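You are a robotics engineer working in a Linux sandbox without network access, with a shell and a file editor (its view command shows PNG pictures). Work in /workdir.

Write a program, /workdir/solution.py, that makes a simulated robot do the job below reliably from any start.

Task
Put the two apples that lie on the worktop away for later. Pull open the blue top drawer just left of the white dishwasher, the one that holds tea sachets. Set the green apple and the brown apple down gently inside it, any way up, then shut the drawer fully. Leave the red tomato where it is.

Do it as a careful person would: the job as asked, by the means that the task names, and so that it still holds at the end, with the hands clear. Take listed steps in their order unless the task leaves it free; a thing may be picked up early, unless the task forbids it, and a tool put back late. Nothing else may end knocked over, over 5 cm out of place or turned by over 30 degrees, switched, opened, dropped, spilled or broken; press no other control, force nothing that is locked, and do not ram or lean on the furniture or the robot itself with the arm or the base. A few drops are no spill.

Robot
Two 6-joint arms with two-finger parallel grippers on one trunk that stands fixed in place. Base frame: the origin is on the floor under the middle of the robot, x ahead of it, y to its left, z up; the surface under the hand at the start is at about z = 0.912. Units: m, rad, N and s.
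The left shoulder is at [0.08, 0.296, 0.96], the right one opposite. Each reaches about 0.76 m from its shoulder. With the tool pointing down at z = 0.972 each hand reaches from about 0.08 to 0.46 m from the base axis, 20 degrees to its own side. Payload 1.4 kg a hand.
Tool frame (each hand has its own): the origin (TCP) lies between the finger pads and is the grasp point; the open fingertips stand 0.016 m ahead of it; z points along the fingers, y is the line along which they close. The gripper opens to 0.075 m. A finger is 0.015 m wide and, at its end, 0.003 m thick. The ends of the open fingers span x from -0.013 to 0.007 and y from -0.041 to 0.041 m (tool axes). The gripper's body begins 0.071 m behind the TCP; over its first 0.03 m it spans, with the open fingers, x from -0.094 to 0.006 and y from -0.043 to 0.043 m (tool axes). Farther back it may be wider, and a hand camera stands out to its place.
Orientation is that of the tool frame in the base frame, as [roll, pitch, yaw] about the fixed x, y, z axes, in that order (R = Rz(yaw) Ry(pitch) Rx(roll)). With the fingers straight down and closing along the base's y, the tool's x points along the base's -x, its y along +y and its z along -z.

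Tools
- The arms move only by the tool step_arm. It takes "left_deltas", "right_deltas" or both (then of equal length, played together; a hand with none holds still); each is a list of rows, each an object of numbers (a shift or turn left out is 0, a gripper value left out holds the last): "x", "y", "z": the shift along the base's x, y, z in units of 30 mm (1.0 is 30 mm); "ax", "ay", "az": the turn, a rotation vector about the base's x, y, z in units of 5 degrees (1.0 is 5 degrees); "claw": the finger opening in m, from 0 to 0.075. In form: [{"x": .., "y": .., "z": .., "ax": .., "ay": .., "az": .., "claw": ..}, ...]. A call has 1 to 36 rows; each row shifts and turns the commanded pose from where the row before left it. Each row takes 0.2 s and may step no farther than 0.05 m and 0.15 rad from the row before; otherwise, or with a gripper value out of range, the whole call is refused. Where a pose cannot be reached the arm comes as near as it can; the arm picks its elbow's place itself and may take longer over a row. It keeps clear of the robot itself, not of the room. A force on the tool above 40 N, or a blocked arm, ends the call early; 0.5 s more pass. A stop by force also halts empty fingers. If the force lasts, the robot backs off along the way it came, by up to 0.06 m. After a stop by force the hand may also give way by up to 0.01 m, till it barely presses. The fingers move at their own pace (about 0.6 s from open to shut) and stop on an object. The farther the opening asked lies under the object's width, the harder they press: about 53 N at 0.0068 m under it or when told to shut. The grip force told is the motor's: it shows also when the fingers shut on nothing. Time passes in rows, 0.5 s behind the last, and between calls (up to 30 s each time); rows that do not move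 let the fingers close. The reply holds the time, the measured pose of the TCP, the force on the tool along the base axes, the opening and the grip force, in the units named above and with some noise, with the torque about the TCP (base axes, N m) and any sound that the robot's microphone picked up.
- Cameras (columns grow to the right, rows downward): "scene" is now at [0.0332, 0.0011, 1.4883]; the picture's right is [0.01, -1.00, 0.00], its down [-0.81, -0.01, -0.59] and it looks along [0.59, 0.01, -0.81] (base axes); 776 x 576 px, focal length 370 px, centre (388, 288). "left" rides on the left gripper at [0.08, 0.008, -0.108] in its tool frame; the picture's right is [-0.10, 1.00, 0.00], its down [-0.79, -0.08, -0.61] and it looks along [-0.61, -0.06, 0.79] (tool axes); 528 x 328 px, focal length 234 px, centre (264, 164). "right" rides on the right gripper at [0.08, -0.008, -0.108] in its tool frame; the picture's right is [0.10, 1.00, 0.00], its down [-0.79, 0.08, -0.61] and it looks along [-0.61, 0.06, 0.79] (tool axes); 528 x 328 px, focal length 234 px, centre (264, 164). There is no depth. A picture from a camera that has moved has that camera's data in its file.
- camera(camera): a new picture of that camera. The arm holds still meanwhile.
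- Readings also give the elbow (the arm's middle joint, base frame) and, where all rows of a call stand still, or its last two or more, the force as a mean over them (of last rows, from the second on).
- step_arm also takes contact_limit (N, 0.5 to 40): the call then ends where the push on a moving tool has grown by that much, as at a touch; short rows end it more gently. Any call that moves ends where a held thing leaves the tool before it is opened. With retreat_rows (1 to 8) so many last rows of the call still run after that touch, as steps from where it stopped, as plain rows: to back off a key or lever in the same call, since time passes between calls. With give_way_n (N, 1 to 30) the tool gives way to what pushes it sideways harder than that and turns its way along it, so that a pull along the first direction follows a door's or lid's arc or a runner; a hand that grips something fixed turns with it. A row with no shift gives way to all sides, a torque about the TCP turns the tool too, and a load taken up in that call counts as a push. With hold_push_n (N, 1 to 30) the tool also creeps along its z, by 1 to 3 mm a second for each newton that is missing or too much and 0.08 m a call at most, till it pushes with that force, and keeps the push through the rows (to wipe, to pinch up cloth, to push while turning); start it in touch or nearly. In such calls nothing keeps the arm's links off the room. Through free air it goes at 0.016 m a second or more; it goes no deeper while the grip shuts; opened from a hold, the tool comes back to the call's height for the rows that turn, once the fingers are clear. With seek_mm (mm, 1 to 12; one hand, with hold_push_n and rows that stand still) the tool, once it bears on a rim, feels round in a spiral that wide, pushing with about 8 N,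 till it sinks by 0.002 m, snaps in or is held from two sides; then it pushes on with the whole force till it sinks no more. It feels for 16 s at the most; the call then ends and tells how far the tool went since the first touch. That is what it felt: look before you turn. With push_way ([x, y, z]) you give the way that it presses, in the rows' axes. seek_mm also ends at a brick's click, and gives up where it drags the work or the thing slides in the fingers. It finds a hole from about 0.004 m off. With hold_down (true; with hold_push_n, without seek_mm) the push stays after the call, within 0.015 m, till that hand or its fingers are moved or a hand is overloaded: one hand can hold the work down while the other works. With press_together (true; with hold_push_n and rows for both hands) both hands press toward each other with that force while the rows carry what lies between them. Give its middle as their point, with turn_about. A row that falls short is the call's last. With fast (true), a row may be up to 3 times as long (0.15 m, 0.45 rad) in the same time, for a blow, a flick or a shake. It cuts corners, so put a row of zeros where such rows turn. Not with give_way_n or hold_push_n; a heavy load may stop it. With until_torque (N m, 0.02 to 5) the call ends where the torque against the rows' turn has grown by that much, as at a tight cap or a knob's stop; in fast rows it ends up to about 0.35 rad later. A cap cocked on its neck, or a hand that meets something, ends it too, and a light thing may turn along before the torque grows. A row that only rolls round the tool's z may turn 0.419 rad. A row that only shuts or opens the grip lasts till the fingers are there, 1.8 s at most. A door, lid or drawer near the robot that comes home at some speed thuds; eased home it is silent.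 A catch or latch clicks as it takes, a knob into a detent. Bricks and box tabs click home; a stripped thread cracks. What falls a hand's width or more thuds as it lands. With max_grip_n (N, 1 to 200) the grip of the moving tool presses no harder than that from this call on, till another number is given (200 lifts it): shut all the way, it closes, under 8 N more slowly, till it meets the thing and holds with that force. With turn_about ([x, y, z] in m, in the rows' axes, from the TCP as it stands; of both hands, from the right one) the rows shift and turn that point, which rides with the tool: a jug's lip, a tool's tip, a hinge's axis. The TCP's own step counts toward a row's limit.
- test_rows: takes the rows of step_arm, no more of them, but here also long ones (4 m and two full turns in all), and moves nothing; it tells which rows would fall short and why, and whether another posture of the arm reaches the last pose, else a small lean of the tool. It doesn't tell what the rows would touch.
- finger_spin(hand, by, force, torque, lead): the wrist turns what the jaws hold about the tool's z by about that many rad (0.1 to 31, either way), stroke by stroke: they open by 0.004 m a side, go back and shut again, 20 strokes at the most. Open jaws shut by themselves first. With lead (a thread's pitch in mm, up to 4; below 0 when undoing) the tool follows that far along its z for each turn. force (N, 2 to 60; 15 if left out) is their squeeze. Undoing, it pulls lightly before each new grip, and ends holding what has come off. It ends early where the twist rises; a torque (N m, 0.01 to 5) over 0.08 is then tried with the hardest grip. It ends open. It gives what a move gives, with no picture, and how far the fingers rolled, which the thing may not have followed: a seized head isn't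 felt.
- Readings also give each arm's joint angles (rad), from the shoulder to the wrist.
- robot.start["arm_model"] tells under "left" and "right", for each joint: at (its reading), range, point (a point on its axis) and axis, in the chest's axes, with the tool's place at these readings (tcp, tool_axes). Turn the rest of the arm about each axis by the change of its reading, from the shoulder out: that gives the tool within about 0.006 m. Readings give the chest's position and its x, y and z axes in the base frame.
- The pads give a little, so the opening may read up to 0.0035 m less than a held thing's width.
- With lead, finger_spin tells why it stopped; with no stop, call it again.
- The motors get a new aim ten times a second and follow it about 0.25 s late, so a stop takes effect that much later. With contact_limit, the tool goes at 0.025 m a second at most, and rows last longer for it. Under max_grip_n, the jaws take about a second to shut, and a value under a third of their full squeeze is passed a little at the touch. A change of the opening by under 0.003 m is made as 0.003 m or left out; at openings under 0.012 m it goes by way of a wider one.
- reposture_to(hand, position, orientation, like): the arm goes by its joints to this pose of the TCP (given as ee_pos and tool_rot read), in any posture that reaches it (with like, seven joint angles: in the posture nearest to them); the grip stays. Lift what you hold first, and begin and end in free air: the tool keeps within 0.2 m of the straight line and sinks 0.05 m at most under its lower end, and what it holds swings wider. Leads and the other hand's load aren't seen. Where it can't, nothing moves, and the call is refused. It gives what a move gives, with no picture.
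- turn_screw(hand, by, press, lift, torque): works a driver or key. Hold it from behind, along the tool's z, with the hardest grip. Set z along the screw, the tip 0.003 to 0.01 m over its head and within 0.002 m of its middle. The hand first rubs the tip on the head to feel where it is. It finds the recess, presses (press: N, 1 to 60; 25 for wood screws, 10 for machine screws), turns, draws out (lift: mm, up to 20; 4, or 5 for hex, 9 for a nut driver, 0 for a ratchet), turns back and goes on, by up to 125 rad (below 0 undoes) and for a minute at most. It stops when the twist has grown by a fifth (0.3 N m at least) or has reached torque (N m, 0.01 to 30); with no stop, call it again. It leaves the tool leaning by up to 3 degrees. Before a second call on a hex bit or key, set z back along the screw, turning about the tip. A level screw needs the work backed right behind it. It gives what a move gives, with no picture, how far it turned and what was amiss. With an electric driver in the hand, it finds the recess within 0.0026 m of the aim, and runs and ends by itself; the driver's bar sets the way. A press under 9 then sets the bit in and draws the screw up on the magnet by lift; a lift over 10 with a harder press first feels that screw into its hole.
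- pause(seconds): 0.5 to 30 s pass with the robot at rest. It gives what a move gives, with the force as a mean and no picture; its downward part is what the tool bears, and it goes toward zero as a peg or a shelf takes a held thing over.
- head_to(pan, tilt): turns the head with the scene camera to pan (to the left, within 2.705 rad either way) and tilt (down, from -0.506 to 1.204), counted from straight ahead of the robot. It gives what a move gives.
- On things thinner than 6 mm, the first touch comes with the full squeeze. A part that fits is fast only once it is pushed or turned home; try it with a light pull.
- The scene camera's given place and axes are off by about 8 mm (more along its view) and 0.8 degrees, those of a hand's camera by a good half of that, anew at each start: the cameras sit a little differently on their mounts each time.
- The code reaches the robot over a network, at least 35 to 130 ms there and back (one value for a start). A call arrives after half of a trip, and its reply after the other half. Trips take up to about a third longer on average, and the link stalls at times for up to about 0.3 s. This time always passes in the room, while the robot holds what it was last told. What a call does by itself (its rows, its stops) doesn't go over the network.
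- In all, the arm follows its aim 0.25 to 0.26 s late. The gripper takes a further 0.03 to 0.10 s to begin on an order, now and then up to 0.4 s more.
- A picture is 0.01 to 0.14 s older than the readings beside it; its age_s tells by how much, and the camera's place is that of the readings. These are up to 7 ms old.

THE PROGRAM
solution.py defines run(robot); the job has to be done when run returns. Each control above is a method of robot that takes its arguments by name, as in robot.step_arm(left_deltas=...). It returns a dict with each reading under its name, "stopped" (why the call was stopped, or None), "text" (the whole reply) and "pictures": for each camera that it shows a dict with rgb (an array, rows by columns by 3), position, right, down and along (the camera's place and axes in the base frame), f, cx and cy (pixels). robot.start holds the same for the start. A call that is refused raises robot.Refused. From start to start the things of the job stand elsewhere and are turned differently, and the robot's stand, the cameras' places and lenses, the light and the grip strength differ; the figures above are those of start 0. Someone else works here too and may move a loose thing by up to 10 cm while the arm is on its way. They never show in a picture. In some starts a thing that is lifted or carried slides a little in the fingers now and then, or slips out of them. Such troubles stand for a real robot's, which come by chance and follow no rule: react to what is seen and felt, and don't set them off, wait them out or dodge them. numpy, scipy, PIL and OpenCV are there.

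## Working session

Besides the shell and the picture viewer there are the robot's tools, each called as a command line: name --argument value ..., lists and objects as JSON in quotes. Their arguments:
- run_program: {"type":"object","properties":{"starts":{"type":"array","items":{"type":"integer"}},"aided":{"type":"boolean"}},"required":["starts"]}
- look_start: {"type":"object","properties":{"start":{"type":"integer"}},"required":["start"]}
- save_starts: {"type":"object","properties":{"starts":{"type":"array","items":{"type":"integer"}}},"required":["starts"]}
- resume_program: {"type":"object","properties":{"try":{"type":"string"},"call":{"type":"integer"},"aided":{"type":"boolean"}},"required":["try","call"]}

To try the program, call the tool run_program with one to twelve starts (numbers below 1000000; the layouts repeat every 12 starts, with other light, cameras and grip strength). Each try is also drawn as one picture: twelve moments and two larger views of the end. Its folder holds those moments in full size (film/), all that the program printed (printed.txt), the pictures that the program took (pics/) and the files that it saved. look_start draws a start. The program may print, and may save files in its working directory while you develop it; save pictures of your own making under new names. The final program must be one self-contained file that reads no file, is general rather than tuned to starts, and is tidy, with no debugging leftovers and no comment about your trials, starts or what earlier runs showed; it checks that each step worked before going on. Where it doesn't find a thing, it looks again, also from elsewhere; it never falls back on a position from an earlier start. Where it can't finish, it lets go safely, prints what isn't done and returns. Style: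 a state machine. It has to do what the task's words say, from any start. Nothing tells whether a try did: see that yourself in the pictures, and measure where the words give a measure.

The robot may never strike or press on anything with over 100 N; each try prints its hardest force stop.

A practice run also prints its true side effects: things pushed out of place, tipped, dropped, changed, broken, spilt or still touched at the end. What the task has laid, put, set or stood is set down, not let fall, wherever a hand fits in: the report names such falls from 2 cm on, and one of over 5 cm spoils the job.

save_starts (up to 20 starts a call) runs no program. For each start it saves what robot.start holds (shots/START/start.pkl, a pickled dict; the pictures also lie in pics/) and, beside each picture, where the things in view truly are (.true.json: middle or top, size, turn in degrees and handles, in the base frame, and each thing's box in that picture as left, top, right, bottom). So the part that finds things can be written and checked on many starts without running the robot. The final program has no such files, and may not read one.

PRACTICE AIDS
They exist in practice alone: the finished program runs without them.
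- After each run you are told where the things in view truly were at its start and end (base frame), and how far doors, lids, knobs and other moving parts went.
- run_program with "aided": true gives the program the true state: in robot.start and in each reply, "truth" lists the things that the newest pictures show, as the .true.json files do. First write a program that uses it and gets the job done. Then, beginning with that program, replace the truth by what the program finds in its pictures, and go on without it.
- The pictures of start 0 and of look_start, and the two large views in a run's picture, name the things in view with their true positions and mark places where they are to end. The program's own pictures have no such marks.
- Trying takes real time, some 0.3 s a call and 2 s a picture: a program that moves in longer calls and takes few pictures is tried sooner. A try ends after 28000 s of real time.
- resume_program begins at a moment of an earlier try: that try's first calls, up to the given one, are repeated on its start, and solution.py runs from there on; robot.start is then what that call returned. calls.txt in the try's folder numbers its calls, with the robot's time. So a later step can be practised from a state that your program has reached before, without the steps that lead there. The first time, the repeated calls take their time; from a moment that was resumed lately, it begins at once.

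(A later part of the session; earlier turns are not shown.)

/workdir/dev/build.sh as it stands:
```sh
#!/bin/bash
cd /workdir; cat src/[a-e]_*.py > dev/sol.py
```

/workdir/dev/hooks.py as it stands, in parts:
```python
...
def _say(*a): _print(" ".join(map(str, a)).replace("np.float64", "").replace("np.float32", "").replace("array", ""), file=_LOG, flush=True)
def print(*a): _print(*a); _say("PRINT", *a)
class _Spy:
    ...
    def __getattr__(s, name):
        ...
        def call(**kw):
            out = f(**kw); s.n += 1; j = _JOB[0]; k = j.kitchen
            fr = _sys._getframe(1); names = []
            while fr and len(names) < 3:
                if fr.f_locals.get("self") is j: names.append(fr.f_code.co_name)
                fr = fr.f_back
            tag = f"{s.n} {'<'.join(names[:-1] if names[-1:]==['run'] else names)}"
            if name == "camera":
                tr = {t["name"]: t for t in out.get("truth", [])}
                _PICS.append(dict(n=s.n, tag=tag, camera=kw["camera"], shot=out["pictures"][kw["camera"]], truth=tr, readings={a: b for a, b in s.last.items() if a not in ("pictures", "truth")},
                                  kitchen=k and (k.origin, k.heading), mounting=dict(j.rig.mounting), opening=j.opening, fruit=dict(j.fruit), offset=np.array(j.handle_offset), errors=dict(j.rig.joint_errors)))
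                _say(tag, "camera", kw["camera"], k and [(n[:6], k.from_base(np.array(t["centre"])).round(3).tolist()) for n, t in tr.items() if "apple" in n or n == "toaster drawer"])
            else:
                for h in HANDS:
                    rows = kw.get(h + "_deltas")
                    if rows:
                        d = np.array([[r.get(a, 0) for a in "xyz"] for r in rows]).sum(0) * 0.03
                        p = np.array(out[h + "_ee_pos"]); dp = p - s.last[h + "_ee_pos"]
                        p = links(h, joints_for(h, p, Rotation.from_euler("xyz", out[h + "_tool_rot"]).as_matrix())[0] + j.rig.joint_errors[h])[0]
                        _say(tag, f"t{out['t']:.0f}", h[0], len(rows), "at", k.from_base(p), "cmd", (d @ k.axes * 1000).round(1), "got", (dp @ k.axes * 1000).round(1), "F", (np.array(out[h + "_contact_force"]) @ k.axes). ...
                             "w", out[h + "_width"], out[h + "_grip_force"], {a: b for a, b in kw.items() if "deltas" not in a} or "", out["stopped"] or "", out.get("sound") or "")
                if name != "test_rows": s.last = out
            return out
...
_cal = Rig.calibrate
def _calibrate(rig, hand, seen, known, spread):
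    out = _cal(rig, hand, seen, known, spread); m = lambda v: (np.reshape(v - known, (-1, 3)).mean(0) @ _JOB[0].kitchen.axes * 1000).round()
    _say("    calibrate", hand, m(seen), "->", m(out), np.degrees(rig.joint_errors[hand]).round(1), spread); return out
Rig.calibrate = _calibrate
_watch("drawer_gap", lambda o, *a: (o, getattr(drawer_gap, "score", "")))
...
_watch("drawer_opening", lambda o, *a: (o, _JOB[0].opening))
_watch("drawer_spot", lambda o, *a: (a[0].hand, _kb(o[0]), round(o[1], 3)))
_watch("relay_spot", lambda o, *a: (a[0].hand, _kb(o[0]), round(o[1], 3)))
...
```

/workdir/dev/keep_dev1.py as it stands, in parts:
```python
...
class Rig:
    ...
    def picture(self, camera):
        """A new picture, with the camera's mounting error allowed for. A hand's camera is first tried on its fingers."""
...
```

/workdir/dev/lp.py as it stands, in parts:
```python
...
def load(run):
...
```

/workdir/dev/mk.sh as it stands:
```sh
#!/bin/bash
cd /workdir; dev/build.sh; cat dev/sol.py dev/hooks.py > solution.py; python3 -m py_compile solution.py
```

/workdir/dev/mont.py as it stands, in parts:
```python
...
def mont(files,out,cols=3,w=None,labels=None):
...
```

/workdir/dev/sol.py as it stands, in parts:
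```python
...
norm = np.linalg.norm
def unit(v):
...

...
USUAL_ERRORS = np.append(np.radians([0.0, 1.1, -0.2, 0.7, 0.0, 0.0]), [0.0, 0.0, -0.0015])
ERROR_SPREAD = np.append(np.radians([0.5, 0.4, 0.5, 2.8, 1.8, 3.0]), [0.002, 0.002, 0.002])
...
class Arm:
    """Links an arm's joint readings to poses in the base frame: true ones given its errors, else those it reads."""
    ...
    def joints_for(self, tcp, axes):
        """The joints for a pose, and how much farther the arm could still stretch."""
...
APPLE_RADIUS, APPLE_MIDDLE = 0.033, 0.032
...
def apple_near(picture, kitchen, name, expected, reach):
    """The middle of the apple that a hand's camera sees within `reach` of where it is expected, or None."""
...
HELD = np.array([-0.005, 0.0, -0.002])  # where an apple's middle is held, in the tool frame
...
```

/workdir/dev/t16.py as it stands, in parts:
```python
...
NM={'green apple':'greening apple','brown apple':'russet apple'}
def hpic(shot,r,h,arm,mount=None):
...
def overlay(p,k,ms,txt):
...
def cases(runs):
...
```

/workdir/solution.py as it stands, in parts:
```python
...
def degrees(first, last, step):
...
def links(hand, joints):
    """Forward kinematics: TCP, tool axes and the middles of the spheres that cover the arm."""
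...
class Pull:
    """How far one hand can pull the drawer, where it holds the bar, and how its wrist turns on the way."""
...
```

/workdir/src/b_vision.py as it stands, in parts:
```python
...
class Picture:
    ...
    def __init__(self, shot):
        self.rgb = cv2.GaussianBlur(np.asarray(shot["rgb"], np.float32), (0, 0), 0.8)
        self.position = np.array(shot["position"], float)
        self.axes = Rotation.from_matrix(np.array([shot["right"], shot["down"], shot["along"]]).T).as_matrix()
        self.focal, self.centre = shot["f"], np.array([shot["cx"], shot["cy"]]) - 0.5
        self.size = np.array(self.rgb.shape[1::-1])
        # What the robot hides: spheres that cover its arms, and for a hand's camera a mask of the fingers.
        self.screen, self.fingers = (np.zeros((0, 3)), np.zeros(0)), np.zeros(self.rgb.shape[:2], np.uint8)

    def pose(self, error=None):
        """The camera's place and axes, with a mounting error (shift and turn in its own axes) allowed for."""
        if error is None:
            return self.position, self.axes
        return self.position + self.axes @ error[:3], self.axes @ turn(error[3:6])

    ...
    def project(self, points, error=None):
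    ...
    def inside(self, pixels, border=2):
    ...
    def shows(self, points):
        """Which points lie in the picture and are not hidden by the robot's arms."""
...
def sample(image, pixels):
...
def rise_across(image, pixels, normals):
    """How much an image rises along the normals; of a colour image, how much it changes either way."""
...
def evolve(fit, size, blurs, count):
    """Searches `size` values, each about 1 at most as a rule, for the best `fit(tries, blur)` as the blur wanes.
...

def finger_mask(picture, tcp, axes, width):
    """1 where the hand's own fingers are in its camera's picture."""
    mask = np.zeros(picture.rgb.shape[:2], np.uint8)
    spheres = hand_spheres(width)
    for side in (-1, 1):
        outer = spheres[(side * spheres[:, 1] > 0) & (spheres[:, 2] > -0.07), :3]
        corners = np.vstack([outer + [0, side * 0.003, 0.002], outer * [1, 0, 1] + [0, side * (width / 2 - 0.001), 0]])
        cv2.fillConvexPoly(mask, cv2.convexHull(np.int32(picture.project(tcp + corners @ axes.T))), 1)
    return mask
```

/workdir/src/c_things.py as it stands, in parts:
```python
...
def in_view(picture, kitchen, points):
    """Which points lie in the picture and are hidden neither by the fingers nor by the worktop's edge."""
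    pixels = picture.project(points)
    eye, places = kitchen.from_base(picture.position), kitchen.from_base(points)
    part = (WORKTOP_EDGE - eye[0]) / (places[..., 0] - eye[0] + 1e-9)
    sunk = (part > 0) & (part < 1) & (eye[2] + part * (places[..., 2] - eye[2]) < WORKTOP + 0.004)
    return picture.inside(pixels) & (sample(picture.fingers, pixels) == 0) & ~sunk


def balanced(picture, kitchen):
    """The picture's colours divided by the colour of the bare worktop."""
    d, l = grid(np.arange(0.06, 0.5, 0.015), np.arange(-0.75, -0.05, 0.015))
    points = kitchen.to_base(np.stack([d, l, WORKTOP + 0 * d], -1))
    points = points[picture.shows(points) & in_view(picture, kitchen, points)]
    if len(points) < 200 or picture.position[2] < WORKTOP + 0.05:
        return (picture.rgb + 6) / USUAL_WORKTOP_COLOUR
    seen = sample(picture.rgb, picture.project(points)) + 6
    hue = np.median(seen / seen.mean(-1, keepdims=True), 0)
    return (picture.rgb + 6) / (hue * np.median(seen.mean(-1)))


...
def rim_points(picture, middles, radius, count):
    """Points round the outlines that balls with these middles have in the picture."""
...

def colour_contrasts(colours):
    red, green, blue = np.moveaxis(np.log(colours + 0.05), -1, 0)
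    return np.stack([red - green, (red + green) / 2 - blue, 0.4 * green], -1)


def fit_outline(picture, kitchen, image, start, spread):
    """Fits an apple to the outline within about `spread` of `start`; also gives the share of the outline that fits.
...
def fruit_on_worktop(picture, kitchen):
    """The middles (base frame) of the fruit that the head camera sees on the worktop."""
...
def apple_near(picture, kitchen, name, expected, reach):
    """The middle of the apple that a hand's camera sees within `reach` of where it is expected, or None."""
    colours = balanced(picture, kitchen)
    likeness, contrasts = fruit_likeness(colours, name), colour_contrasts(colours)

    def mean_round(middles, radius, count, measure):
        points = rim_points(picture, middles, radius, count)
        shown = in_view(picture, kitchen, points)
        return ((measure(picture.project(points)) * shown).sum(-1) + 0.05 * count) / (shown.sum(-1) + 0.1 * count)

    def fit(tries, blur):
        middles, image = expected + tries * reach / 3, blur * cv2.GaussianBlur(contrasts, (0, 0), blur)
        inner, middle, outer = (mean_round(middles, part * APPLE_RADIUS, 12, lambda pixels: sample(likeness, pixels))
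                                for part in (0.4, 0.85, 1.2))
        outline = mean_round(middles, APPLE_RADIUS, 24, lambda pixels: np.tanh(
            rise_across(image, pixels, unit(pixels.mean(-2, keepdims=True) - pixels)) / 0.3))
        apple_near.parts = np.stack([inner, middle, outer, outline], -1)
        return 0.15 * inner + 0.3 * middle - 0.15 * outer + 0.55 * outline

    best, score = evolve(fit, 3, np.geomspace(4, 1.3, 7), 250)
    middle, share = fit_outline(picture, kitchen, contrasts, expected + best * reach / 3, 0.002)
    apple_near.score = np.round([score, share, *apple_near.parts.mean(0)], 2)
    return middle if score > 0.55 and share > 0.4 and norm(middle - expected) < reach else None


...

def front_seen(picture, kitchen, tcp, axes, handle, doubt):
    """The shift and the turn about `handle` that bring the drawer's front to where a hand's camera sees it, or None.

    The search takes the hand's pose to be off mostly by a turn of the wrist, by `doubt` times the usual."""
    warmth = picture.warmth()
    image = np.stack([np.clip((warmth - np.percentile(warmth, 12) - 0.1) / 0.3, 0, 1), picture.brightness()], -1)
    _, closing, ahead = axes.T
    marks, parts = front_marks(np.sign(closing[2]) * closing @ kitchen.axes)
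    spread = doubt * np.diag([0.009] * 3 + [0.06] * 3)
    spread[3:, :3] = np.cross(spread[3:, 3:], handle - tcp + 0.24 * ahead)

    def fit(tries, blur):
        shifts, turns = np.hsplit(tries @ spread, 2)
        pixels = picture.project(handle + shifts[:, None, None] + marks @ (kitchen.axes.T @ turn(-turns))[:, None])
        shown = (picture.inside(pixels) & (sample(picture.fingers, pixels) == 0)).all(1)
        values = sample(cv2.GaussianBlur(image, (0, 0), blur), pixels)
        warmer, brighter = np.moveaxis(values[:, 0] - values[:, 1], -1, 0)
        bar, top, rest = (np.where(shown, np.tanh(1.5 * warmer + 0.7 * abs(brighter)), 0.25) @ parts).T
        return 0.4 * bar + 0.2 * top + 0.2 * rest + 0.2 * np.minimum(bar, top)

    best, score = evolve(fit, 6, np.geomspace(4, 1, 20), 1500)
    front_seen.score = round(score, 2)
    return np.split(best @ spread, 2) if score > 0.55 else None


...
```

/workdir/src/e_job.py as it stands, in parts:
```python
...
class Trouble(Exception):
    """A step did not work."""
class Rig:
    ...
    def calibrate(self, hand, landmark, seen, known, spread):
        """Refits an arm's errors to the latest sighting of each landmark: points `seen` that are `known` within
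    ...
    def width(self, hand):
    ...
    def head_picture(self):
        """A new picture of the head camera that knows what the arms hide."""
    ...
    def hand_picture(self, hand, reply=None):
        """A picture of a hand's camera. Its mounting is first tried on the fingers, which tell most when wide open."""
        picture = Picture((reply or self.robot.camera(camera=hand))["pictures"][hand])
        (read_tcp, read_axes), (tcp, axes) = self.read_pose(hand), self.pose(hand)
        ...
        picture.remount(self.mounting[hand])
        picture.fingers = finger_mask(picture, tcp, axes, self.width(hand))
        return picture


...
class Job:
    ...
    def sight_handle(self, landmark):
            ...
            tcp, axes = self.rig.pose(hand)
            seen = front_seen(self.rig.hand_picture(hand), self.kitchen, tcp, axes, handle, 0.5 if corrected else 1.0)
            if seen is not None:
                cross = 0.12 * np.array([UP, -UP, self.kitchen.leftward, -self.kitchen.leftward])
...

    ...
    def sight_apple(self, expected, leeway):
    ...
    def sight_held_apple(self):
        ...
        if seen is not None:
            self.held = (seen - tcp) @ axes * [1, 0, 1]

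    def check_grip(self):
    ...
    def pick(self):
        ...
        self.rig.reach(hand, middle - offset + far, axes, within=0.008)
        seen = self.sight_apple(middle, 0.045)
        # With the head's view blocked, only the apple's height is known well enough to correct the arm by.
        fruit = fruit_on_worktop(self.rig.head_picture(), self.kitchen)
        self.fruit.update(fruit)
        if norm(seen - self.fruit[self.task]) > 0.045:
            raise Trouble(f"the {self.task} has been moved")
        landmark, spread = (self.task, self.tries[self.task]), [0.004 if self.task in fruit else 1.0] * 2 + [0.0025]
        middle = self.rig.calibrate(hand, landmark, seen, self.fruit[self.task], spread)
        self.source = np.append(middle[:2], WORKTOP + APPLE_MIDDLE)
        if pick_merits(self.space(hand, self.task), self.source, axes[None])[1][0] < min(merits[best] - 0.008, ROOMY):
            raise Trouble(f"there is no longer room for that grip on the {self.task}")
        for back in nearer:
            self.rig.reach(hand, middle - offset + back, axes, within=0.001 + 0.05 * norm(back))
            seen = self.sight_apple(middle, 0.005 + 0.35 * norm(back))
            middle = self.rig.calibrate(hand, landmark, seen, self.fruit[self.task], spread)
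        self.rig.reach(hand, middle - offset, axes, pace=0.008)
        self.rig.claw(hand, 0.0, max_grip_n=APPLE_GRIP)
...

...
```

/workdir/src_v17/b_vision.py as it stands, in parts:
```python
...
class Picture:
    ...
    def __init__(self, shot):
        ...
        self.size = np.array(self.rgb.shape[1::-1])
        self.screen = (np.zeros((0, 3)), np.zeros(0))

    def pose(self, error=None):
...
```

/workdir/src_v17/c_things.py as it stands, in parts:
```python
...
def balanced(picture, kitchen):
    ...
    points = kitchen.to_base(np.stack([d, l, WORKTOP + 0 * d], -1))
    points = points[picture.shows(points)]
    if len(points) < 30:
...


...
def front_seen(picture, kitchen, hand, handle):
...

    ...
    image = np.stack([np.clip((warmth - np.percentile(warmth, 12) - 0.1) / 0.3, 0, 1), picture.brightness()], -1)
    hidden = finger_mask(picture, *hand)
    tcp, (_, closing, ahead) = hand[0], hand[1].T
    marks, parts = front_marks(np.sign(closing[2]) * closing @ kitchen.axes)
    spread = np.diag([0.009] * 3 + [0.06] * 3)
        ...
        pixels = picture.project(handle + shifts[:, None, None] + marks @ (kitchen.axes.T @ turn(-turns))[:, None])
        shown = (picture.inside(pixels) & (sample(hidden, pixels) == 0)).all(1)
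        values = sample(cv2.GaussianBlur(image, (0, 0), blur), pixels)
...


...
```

View /workdir/dev/m1.png

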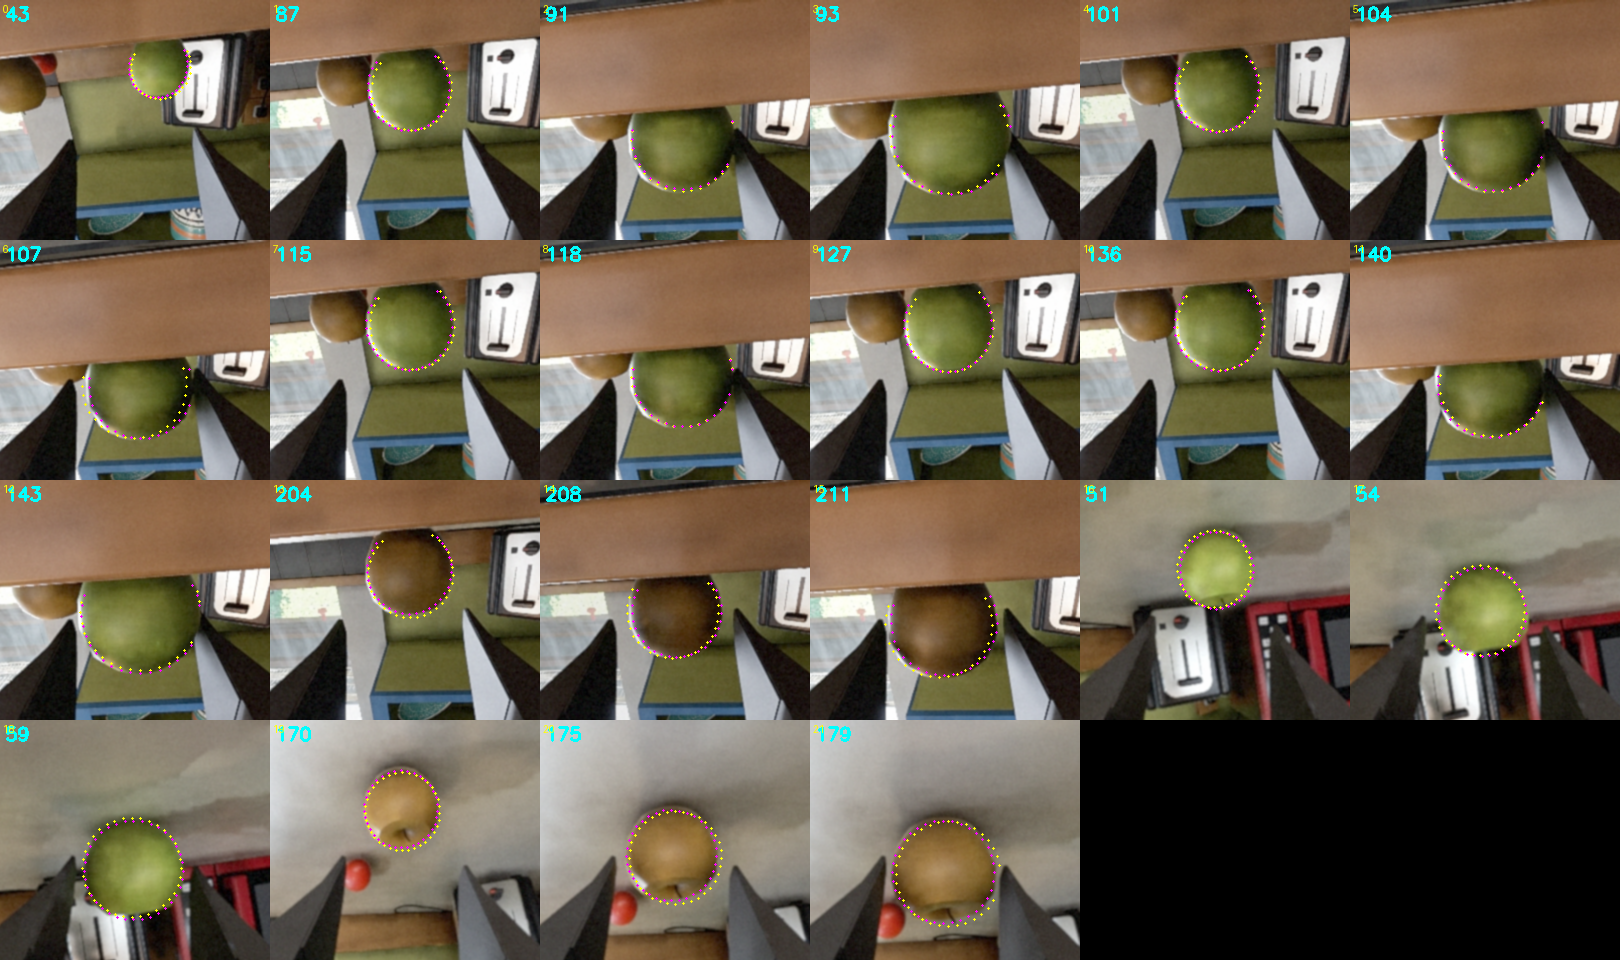

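```bash
cd /workdir/dev; python3 t16.py 017_start1 017_start6 017_start7 017_start10; cat > t17.py <<'EOF'
from t16 import *
ims=[];rnd=np.random.default_rng(0)
for f in sorted(glob.glob('../runs/*/flex.pkl')):
    s=int(f.split('start')[1].split('/')[0]);k=K(s);h,out=pickle.load(open(f,'rb'));arm=Arm(h,USUAL_ERRORS)
    if not out: continue
    st=pickle.load(open(f'../shots/{s}/start.pkl','rb'));mount=hpic(st['pictures'][h],st,h,arm)[3];R=[]
    for i,(r,_,tr,shot) in enumerate(out):
        p,t,a,_,_=hpic(shot,r,h,arm,mount);c={n:np.array(x['centre']) for x in tr for n,m in NM.items() if x['name']==m}
        n=min(c,key=lambda n:norm(c[n]-t));ex=t+a@HELD;m=apple_near(p,k,n,ex,0.025)
        R.append([np.nan]*3+list(apple_near.score) if m is None else list((m-t)@a*1000)+list(apple_near.score))
        if i%8==0 or m is None: ims.append(overlay(p,k,(ex,m),f'{s} {i}'))
    R=np.array(R);print(f,n,len(R),'none',np.isnan(R[:,0]).sum(),'median',np.nanmedian(R[:,:3],0).round(1),'sd',np.nanstd(R[:,:3],0).round(1),'range',np.nanmin(R[:,:3],0).round(),np.nanmax(R[:,:3],0).round(),'min score',R[:,3:5].min(0))
mont(ims[:36],'m1.png',6,270)
EOF
python3 t17.py
```

```text
017_start1 right [ 0.2  1.  -0.1  4.8  0.2 -2.7] [1. 3. 5.]
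  36 green 0.096 [-1. -0.  1.] [-1. -0.  1.] [-1. -0.  0.] [-1. -0.  0.] [0.78 0.88 0.88 0.8  0.05 0.75] 0.32
  42 green 0.041 [-1.  0. -1.] [-1.  0. -0.] [-1.  0. -0.] [-1.  0. -0.] [0.76 0.76 0.88 0.83 0.05 0.7 ] 0.33
  46 green 0.023 [-3.  1. 10.] [ 0.  1. -0.] [ 0.  1. -0.] [ 0.  1. -0.] [0.78 0.85 0.84 0.8  0.05 0.77] 0.34
  72 brown 0.099 [-1. -3.  4.] [-1. -3.  4.] [-1. -3.  4.] [-1. -3.  3.] [0.79 0.93 0.73 0.8  0.05 0.8 ] 0.3
  76 brown 0.038 [ 0. -2.  4.] [-0. -2.  5.] [ 0. -2.  4.] [ 0. -2.  4.] [0.77 0.89 0.95 0.8  0.05 0.71] 0.27
  81 brown 0.017 [1. 1. 7.] [1. 1. 6.] [1. 1. 6.] [1. 1. 6.] [0.77 0.79 0.95 0.8  0.05 0.71] 0.27
017_start6 right [ 0.6  0.9 -0.3 -2.3 -1.5 -5.5] [-0.  6.  3.]
  38 green 0.106 [-1.  2.  0.] [-1.  2.  0.] [-1.  2. -0.] [-1.  2.  0.] [0.81 0.73 0.95 0.88 0.05 0.74] 0.26
  42 green 0.046 [-2.  1.  6.] [-3.  1.  7.] [-2.  1.  6.] [-2.  1.  6.] [0.82 0.7  0.95 0.95 0.08 0.73] 0.15
  45 green 0.025 [-0.  1.  0.] [-0.  1.  0.] [-0.  1.  0.] [-0.  1.  0.] [0.87 0.74 0.95 0.95 0.07 0.81] 0.16
  69 brown 0.102 [-0. -1.  4.] [-0. -1.  4.] [ 0. -1.  2.] [ 0. -1.  2.] [0.7  0.82 0.95 0.74 0.12 0.63] 0.14
  73 brown 0.044 [-3. -3.  9.] [-3. -3.  9.] [-3. -3.  8.] [-3. -3.  9.] [0.75 0.69 0.95 0.95 0.21 0.64] 0.14
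  76 brown 0.029 [-1. -3.  1.] [-1. -3.  2.] [-2. -3.  4.] [-2. -3.  4.] [0.78 0.78 0.95 0.95 0.1  0.66] 0.18
017_start7 right [ 0.4  0.9 -0.4 -0.6 -1.2 -3. ] [-1.  2.  2.]
  36 green 0.103 [-3.  2. -0.] [-3.  1. -1.] [-3.  1. -1.] [-3.  1. -1.] [0.84 0.91 0.95 0.88 0.05 0.8 ] 0.17
  40 green 0.046 [-3.  1.  1.] [-3.  1.  0.] [-3.  1.  0.] [-3.  1.  0.] [0.8  0.78 0.95 0.8  0.05 0.76] 0.23
  43 green 0.021 [-3.  1.  2.] [-3.  1.  2.] [-3.  1.  2.] [-3.  1.  2.] [0.83 0.74 0.95 0.93 0.05 0.74] 0.26
  67 brown 0.099 [-0. -3.  8.] [-0. -3.  9.] [-0. -3.  6.] [-0. -3.  8.] [0.75 0.79 0.95 0.8  0.05 0.68] 0.21
  70 brown 0.043 [-3. -3. 21.] [-3. -3. 21.] [ 2. -3.  1.] [ 2. -3.  1.] [0.74 0.84 0.95 0.73 0.07 0.7 ] 0.23
  72 brown 0.022 [ 1. -3.  2.] [ 1. -3.  2.] [ 1. -3.  2.] [ 1. -3.  2.] [0.82 0.91 0.95 0.79 0.05 0.81] 0.21
017_start10 left [ 0.   0.9 -0.5  1.8 -1.  -0.8] [-3.  7.  0.]
  39 green 0.11 [-5. -1.  5.] [-6. -2.  5.] [-5. -1.  5.] [-5. -1.  5.] [0.73 0.83 0.66 0.81 0.05 0.71] 0.22
  43 green 0.036 [-1. -1.  3.] [-1. -1.  3.] [-1. -1.  3.] [-1. -1.  3.] [0.65 0.86 0.65 0.76 0.05 0.6 ] 0.15
  45 green 0.018 [ 1. -1.  2.] [ 1. -1.  2.] [ 1. -1.  2.] [ 1. -1.  2.] [0.67 0.88 0.8  0.73 0.06 0.62] 0.22
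  73 brown 0.099 [-7. -6. 25.] [-7. -6. 25.] [-3. -4.  1.] [-4. -5.  8.] [0.73 0.66 0.95 0.8  0.06 0.63] 0.22
  76 brown 0.047 [-3. -1. -2.] [-5. -1.  8.] [-5. -1.  7.] [-3. -1. -2.] [0.82 0.85 0.95 0.8  0.05 0.8 ] 0.16
  78 brown 0.023 [-3.  1. -0.] [-3.  1. -0.] [-3.  1. -0.] [-3.  1. -0.] [0.85 0.77 0.95 0.95 0.05 0.77] 0.23
../runs/018_start10/flex.pkl green apple 44 none 0 median [-2.3 -1.4 -4.7] sd [3.5 2.3 3. ] range [-14.  -9. -11.] [11.  8.  5.] min score [0.62 0.49]
../runs/019_start2/flex.pkl green apple 44 none 0 median [ 12.   -0.2 -10.4] sd [1.4 0.9 3.3] range [  7.  -3. -13.] [14.  3.  5.] min score [0.62 0.52]
../runs/020_start2/flex.pkl green apple 44 none 0 median [-2.4  0.5  0.4] sd [1.8 0.7 2.3] range [-6. -1. -3.] [-1.  2.  6.] min score [0.72 0.63]
../runs/021_start1/flex.pkl green apple 44 none 0 median [-6.3  1.2  2.6] sd [2.3 1.1 3.6] range [-14.  -4.  -5.] [-3.  3. 11.] min score [0.66 0.57]
../runs/022_start6/flex.pkl green apple 44 none 0 median [-4.   1.8  1.7] sd [2.  1.6 3.1] range [-11.  -0.  -5.] [-1.  9.  7.] min score [0.62 0.43]
```

View /workdir/dev/m1.png

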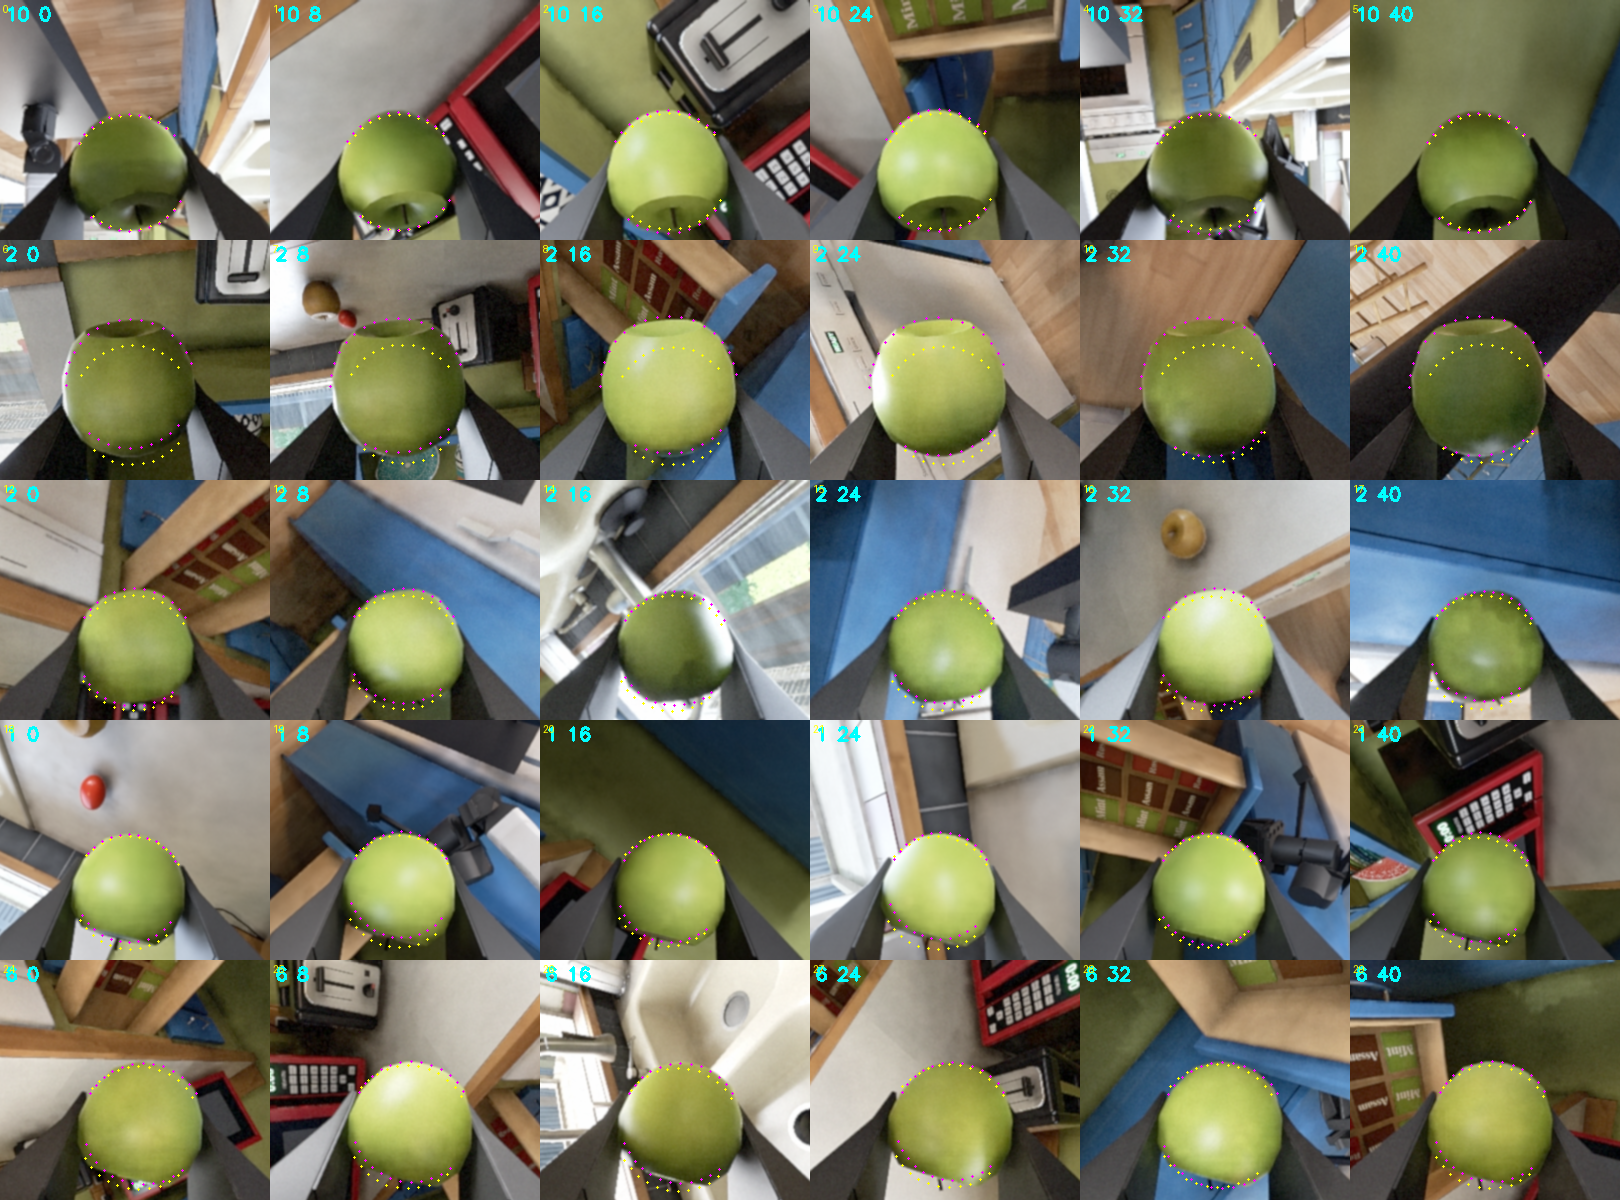

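```bash
cd /workdir; python3 - <<'EOF'
def rep(a,b,n=1):
    global s
    assert s.count(a)==n,(a,s.count(a))
    s=s.replace(a,b)
def between(a,b,new):
    global s
    i=s.index(a);j=s.index(b,i)
    s=s[:i]+new+s[j:]
p='/workdir/src/b_vision.py';s=open(p).read()
i=s.index('\n\ndef finger_mask');fm=s[i+2:];s=s[:i]
between('        # What the robot hides','\n    def pose','        self.screen = (np.zeros((0, 3)), np.zeros(0))\n')
open(p,'w').write(s)
p='/workdir/src/c_things.py';s=open(p).read()
rep('def front_seen(picture, kitchen, tcp, axes, handle, doubt):',fm+'\n\ndef front_seen(picture, kitchen, hand, handle, doubt):')
rep('''    The search takes the hand's pose to be off mostly by a turn of the wrist, by `doubt` times the usual."""''','''    `hand` holds the TCP, the tool axes and the opening of the fingers. The search takes that pose to be off mostly
    by a turn of the wrist, by `doubt` times the usual."""''')
rep('''    _, closing, ahead = axes.T
''','''    hidden = finger_mask(picture, *hand)
    tcp, (_, closing, ahead) = hand[0], hand[1].T
''')
rep('(picture.inside(pixels) & (sample(picture.fingers, pixels) == 0))','(picture.inside(pixels) & (sample(hidden, pixels) == 0))')
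rep('''    """Which points lie in the picture and are hidden neither by the fingers nor by the worktop's edge."""
    pixels = picture.project(points)
''','''    """Which points lie in the picture and are not hidden by the worktop's edge, as from a camera below it."""
''')
rep('return picture.inside(pixels) & (sample(picture.fingers, pixels) == 0) & ~sunk','return picture.inside(picture.project(points)) & ~sunk')
rep('points[picture.shows(points) & in_view(picture, kitchen, points)]','points[picture.shows(points)]')
between('    def mean_round(middles','    best, score = evolve(fit, 3','''    def fit(tries, blur):
        middles, image = expected + tries * reach / 3, blur * cv2.GaussianBlur(contrasts, (0, 0), blur)
        rim = rim_points(picture, middles, APPLE_RADIUS, 24)
        shown, pixels = in_view(picture, kitchen, rim), picture.project(rim)
        outward = pixels - pixels.mean(-2, keepdims=True)
        deep, within, beyond = (sample(likeness, pixels + part * outward) for part in (-0.4, -0.12, 0.1))
        outline = np.tanh(rise_across(image, pixels, unit(outward)) / 0.3)
        apple_near.parts = np.stack([deep, within, beyond, outline], -1).mean(1)
        score = 0.2 * deep + 0.25 * within - 0.3 * beyond + 0.55 * outline
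        return ((score * shown).sum(-1) + 1) / (shown.sum(-1) + 2)

''')
open(p,'w').write(s)
p='/workdir/src/e_job.py';s=open(p).read()
rep('''        picture.fingers = finger_mask(picture, tcp, axes, self.width(hand))
''','')
rep('''            seen = front_seen(self.rig.hand_picture(hand), self.kitchen, tcp, axes, handle, 0.5 if corrected else 1.0)
''','''            seen = front_seen(self.rig.hand_picture(hand), self.kitchen, (tcp, axes, self.rig.width(hand)), handle,
                              0.5 if corrected else 1.0)
''')
open(p,'w').write(s)
EOF
dev/build.sh; cd dev; python3 t17.py; cat > t18.py <<'EOF'
from t16 import *
import os
if not os.path.exists('ap.pkl'):
  D=[]
  for run,k,h,L in cases(['017_start1','017_start2','017_start6','017_start7','017_start10']+sys.argv[1:]):
    arm=Arm(h,USUAL_ERRORS);F=[hpic(e['shot'],e['readings'],h,arm)[3:] for e,_,_ in L];mount=max(F,key=lambda f:f[1])[0]
    S=[]
    for e,n,c in L:
        p,t,a,_,_=hpic(e['shot'],e['readings'],h,arm,mount);m=apple_near(p,k,n,c,0.045)
        if m is not None: S.append((joints_for(h,*pose(e['readings'],h))[0],(m-t)@a,c))
    def mis(x):
        A=Arm(h,x);return np.concatenate([(x-USUAL_ERRORS)/ERROR_SPREAD]+[(A.pose(j)[0]+A.pose(j)[1]@q-c)/0.003 for j,q,c in S])
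    arm=Arm(h,least_squares(mis,USUAL_ERRORS,loss='soft_l1',x_scale=ERROR_SPREAD).x)
    for e,n,c in L:
        p,t,a,_,_=hpic(e['shot'],e['readings'],h,arm,mount);D.append((run,e['n'],p,k,n,c,t,a))
  pickle.dump(D,open('ap.pkl','wb'))
D=pickle.load(open('ap.pkl','rb'));rnd=np.random.default_rng(0);E=[];ims=[];FP=[];SC=[]
for run,i,p,k,n,c,t,a in D:
    for reach,sg in ((0.045,0.010),(0.045,0.010),(0.02,0.004)):
        ex=c+rnd.standard_normal(3)*sg;m=apple_near(p,k,n,ex,reach);SC.append(apple_near.score[:2])
        e=np.full(3,np.nan) if m is None else (m-c)@a*1000;E.append(e)
        if not norm(e)<9: print(run,i,reach,e.round(),apple_near.score,round(norm(ex-c),3));ims.append(overlay(p,k,(c,m),f'{run[9:]} {i}'))
    for sgn in (-1,1):
        ex=c+sgn*0.085*k.leftward;m=apple_near(p,k,n,ex,0.045);FP.append((apple_near.score[0],m is not None))
        if m is not None: print('  false',run,i,n,apple_near.score);ims.append(overlay(p,k,(ex,m),f'F {run[9:]} {i}'))
E=np.array(E);print('mean',np.nanmean(E,0).round(1),'sd',np.nanstd(E,0).round(1),'scores',np.sort(np.array(SC),0)[:6].T,'false',np.sort(np.array(FP)[:,0])[-8:])
if ims: mont(ims[:30],'m1.png',6,270)
EOF
python3 t18.py
```

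```text
../runs/018_start10/flex.pkl green apple 44 none 1 median [-1.8 -0.9 -5.4] sd [2.4 1.1 2.2] range [-16.  -7. -10.] [1. 1. 5.] min score [0.54 0.69]
../runs/019_start2/flex.pkl green apple 44 none 0 median [ 11.9  -0.3 -10.4] sd [1.  0.7 1.1] range [ 10.  -2. -13.] [14.  2. -8.] min score [0.63 0.68]
../runs/020_start2/flex.pkl green apple 44 none 0 median [-1.6  0.9 -1.1] sd [1.5 0.9 2. ] range [-6.  0. -5.] [0. 4. 6.] min score [0.68 0.61]
../runs/021_start1/flex.pkl green apple 44 none 0 median [-4.   0.4 -2.8] sd [2.4 1.  3.7] range [-16.  -2.  -6.] [-1.  3. 15.] min score [0.66 0.54]
../runs/022_start6/flex.pkl green apple 44 none 0 median [-2.4  1.2 -3.5] sd [1.7 1.1 3. ] range [-11.  -3.  -5.] [-1.  3.  9.] min score [0.61 0.43]
  false 017_start2 91 green apple [0.55 0.68 0.34 0.46 0.16 0.41]
  false 017_start2 93 green apple [0.6  0.54 0.47 0.21 0.09 0.5 ]
017_start2 104 0.045 [-9. -4. 15.] [0.68 0.66 0.92 0.71 0.27 0.48] 0.014
  false 017_start2 104 green apple [0.56 0.68 0.34 0.48 0.15 0.41]
  false 017_start2 107 green apple [0.56 0.62 0.36 0.43 0.15 0.38]
017_start2 118 0.045 [-6. -2. 10.] [0.67 0.61 0.85 0.71 0.27 0.46] 0.016
017_start2 118 0.045 [-6. -3. 11.] [0.67 0.68 0.85 0.71 0.27 0.46] 0.015
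  false 017_start2 118 green apple [0.59 0.61 0.37 0.51 0.14 0.41]
017_start2 127 0.045 [ 10.   2. -24.] [0.68 0.8  0.78 0.59 0.23 0.46] 0.027
017_start2 136 0.045 [  9.   2. -20.] [0.68 0.7  0.93 0.67 0.25 0.5 ] 0.02
017_start2 136 0.045 [ 4. -1. -8.] [0.67 0.76 1.   0.7  0.25 0.52] 0.014
017_start2 136 0.02 [ 4. -1. -8.] [0.67 0.76 1.   0.7  0.25 0.53] 0.004
  false 017_start2 140 green apple [0.59 0.69 0.41 0.47 0.14 0.4 ]
  false 017_start2 143 green apple [0.59 0.45 0.44 0.22 0.08 0.53]
017_start6 69 0.045 [ 0. -0. 10.] [0.67 0.67 0.97 0.79 0.23 0.65] 0.03
mean [-0.6 -0.4  1.1] sd [2.3 1.6 4.4] scores [[0.66 0.67 0.67 0.67 0.67 0.67]
 [0.58 0.61 0.62 0.62 0.62 0.63]] false [0.82 0.83 0.83 0.84 0.84 0.85 0.85 0.9 ]
```

View /workdir/dev/m1.png

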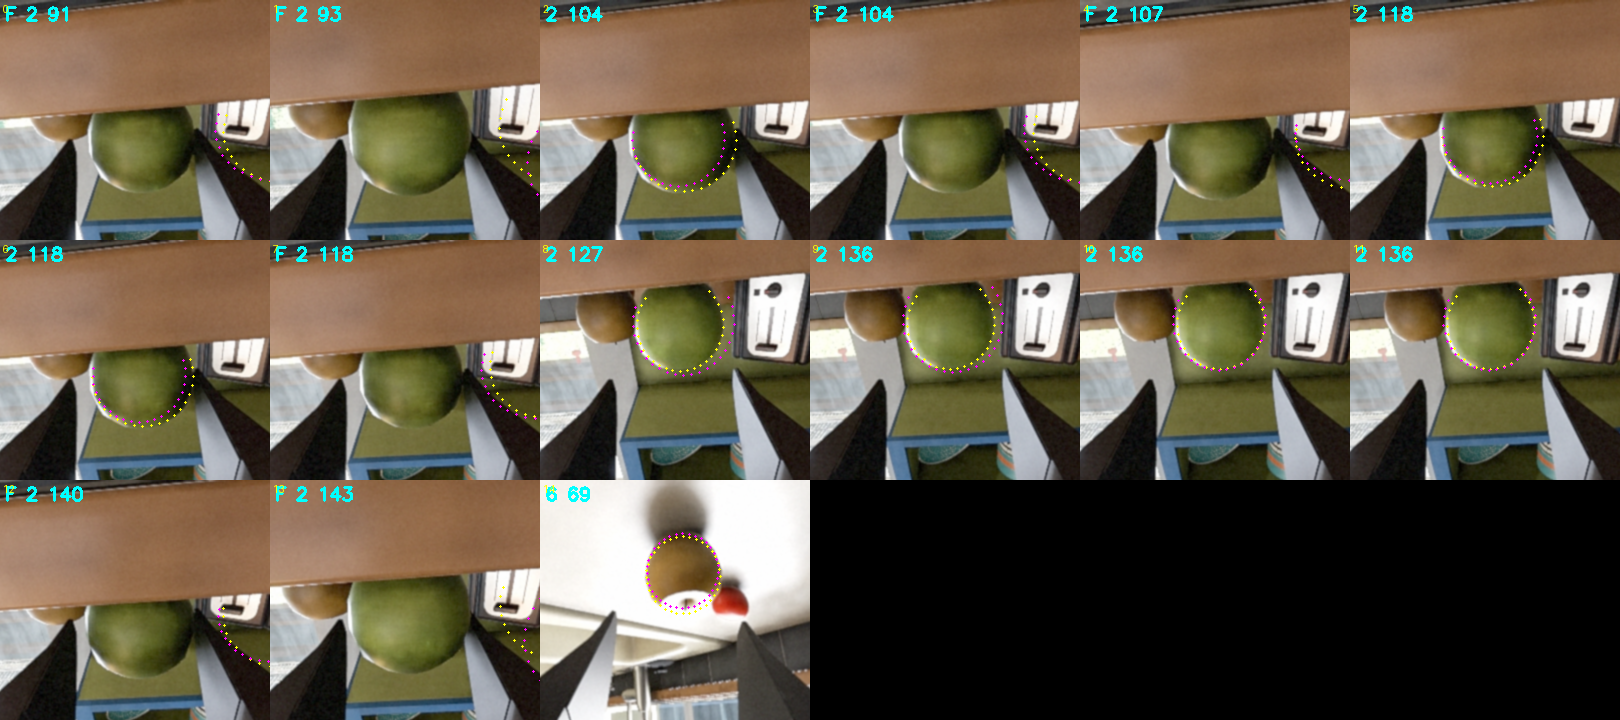

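```bash
cd /workdir; python3 - <<'EOF'
def rep(a,b,n=1):
    global s
    assert s.count(a)==n,(a,s.count(a))
    s=s.replace(a,b)
def between(a,b,new):
    global s
    i=s.index(a);j=s.index(b,i)
    s=s[:i]+new+s[j:]
p='/workdir/src/c_things.py';s=open(p).read()
rep('''colour_contrasts(colours)

    def fit(tries, blur):
        middles, image = expected + tries * reach / 3,''','''colour_contrasts(colours)
    sight = unit(expected - picture.position)
    spread = reach / 3 * (np.eye(3) - 0.6 * np.outer(sight, sight))

    def fit(tries, blur):
        middles, image = expected + tries @ spread,''')
rep('expected + best * reach / 3, 0.002)','expected + best @ spread, 0.002)')
rep('score > 0.55 and share > 0.4','score > 0.6 and share > 0.4')
open(p,'w').write(s)
p='/workdir/src/e_job.py';s=open(p).read()
between('''        seen = self.sight_apple(middle, 0.045)
''','''        self.source = np.append''','''        fruit = fruit_on_worktop(self.rig.head_picture(), self.kitchen)
        self.fruit.update(fruit)
        known = self.fruit[self.task]
        if norm(known - middle) > 0.02:
            raise Trouble(f"the {self.task} has been moved")
        # With the head's view blocked, only the apple's height is known well enough to correct the arm by.
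        landmark, spread = (self.task, self.tries[self.task]), [0.004 if self.task in fruit else 0.03] * 2 + [0.0025]
        middle = self.rig.calibrate(hand, landmark, self.sight_apple(known, 0.045), known, spread)
''')
rep('''            seen = self.sight_apple(middle, 0.005 + 0.35 * norm(back))
            middle = self.rig.calibrate(hand, landmark, seen, self.fruit[self.task], spread)
''','''            middle = self.rig.calibrate(hand, landmark, self.sight_apple(middle, 0.02), known, spread)
''')
rep('''            self.held = (seen - tcp) @ axes * [1, 0, 1]
''','''            slid = (seen - tcp) @ axes * [1, 0, 1] - self.held
            self.held = self.held + slid * max(0.5, 1 - 0.003 / norm(slid))
''')
open(p,'w').write(s)
p='/workdir/dev/hooks.py';s=open(p).read()
rep('errors=dict(j.rig.joint_errors)','errors={h: a.errors for h, a in j.rig.arms.items()}')
rep('p = links(h, joints_for(h, p, Rotation.from_euler("xyz", out[h + "_tool_rot"]).as_matrix())[0] + j.rig.joint_errors[h])[0]','p = j.rig.arms[h].pose(Arm(h).joints_for(p, Rotation.from_euler("xyz", out[h + "_tool_rot"]).as_matrix())[0])[0]')
between('def _calibrate(','Rig.calibrate = _calibrate','''def _calibrate(rig, hand, landmark, seen, known, spread):
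    out = _cal(rig, hand, landmark, seen, known, spread); m = lambda v: (np.reshape(v - known, (-1, 3)).mean(0) @ _JOB[0].kitchen.axes * 1000).round()
    _say("    calibrate", hand, m(seen), "->", m(out), np.degrees(rig.arms[hand].errors[:6]).round(1), (rig.arms[hand].errors[6:] * 1000).round(), spread); return out
_pull = Pull.__init__
def _pull_init(s, space):
    t = _time.process_time(); _pull(s, space); _say("    Pull", s.hand, round(s.length, 2), s.side, s.hold, np.degrees([s.tilts[0], s.tilts[-1], s.slants[0], s.slants[-1]]).round(), f"{_time.process_time() - t:.1f}s")
Pull.__init__ = _pull_init
''')
s=s.replace('a[0].hand','a[0].arm.hand')
open(p,'w').write(s)
EOF
dev/mk.sh; cd dev; python3 t17.py; python3 t18.py; cd /tmp && python3 -c "import runpy; runpy.run_path('/workdir/solution.py')"
```

```text
../runs/018_start10/flex.pkl green apple 44 none 3 median [-1.9 -0.9 -5.2] sd [1.2 0.5 1.5] range [ -5.  -2. -10.] [ 1.  1. -3.] min score [0.54 0.68]
../runs/019_start2/flex.pkl green apple 44 none 0 median [ 11.6  -0.2 -10.2] sd [2.  0.7 2.1] range [  3.  -2. -12.] [14.  2. -2.] min score [0.61 0.6 ]
../runs/020_start2/flex.pkl green apple 44 none 0 median [-1.6  0.9 -1. ] sd [1.4 0.8 1.8] range [-5.  0. -4.] [0. 4. 6.] min score [0.68 0.63]
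../runs/021_start1/flex.pkl green apple 44 none 0 median [-4.   0.5 -2.8] sd [1.8 0.9 2.7] range [-10.  -1.  -6.] [-1.  3.  5.] min score [0.66 0.63]
../runs/022_start6/flex.pkl green apple 44 none 0 median [-2.5  1.1 -3.4] sd [1.2 0.8 2.4] range [-6. -1. -5.] [-1.  3.  3.] min score [0.61 0.68]
017_start2 91 0.045 [-5. -3. 10.] [0.66 0.79 0.9  0.73 0.28 0.49] 0.022
017_start2 104 0.045 [-7. -3. 13.] [0.68 0.71 0.92 0.71 0.26 0.48] 0.014
017_start2 107 0.045 [12.  4. -8.] [0.64 0.64 0.66 0.47 0.21 0.41] 0.024
017_start2 127 0.045 [ 10.   3. -24.] [0.68 0.8  0.78 0.59 0.23 0.46] 0.027
017_start2 140 0.02 [10. -0. -7.] [0.65 0.62 0.62 0.42 0.2  0.42] 0.01
017_start6 69 0.045 [ 0. -0. 10.] [0.67 0.67 0.97 0.79 0.24 0.65] 0.03
mean [-0.3 -0.4  0.8] sd [2.4 1.6 3.8] scores [[0.64 0.65 0.66 0.66 0.66 0.66]
 [0.61 0.61 0.62 0.62 0.62 0.62]] false [0.7  0.71 0.72 0.73 0.73 0.76 0.82 0.88]
```

```bash
cd /workdir; python3 - <<'EOF'
p='/workdir/src/e_job.py';s=open(p).read()
a='''        middle = self.rig.calibrate(hand, landmark, self.sight_apple(known, 0.045), known, spread)
'''
b='''        seen = self.sight_apple(known, 0.03 if self.rig.sightings[hand] else 0.045)
        middle = self.rig.calibrate(hand, landmark, seen, known, spread)
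'''
assert a in s;open(p,'w').write(s.replace(a,b))
EOF
dev/mk.sh
```

```text
(no output)
```

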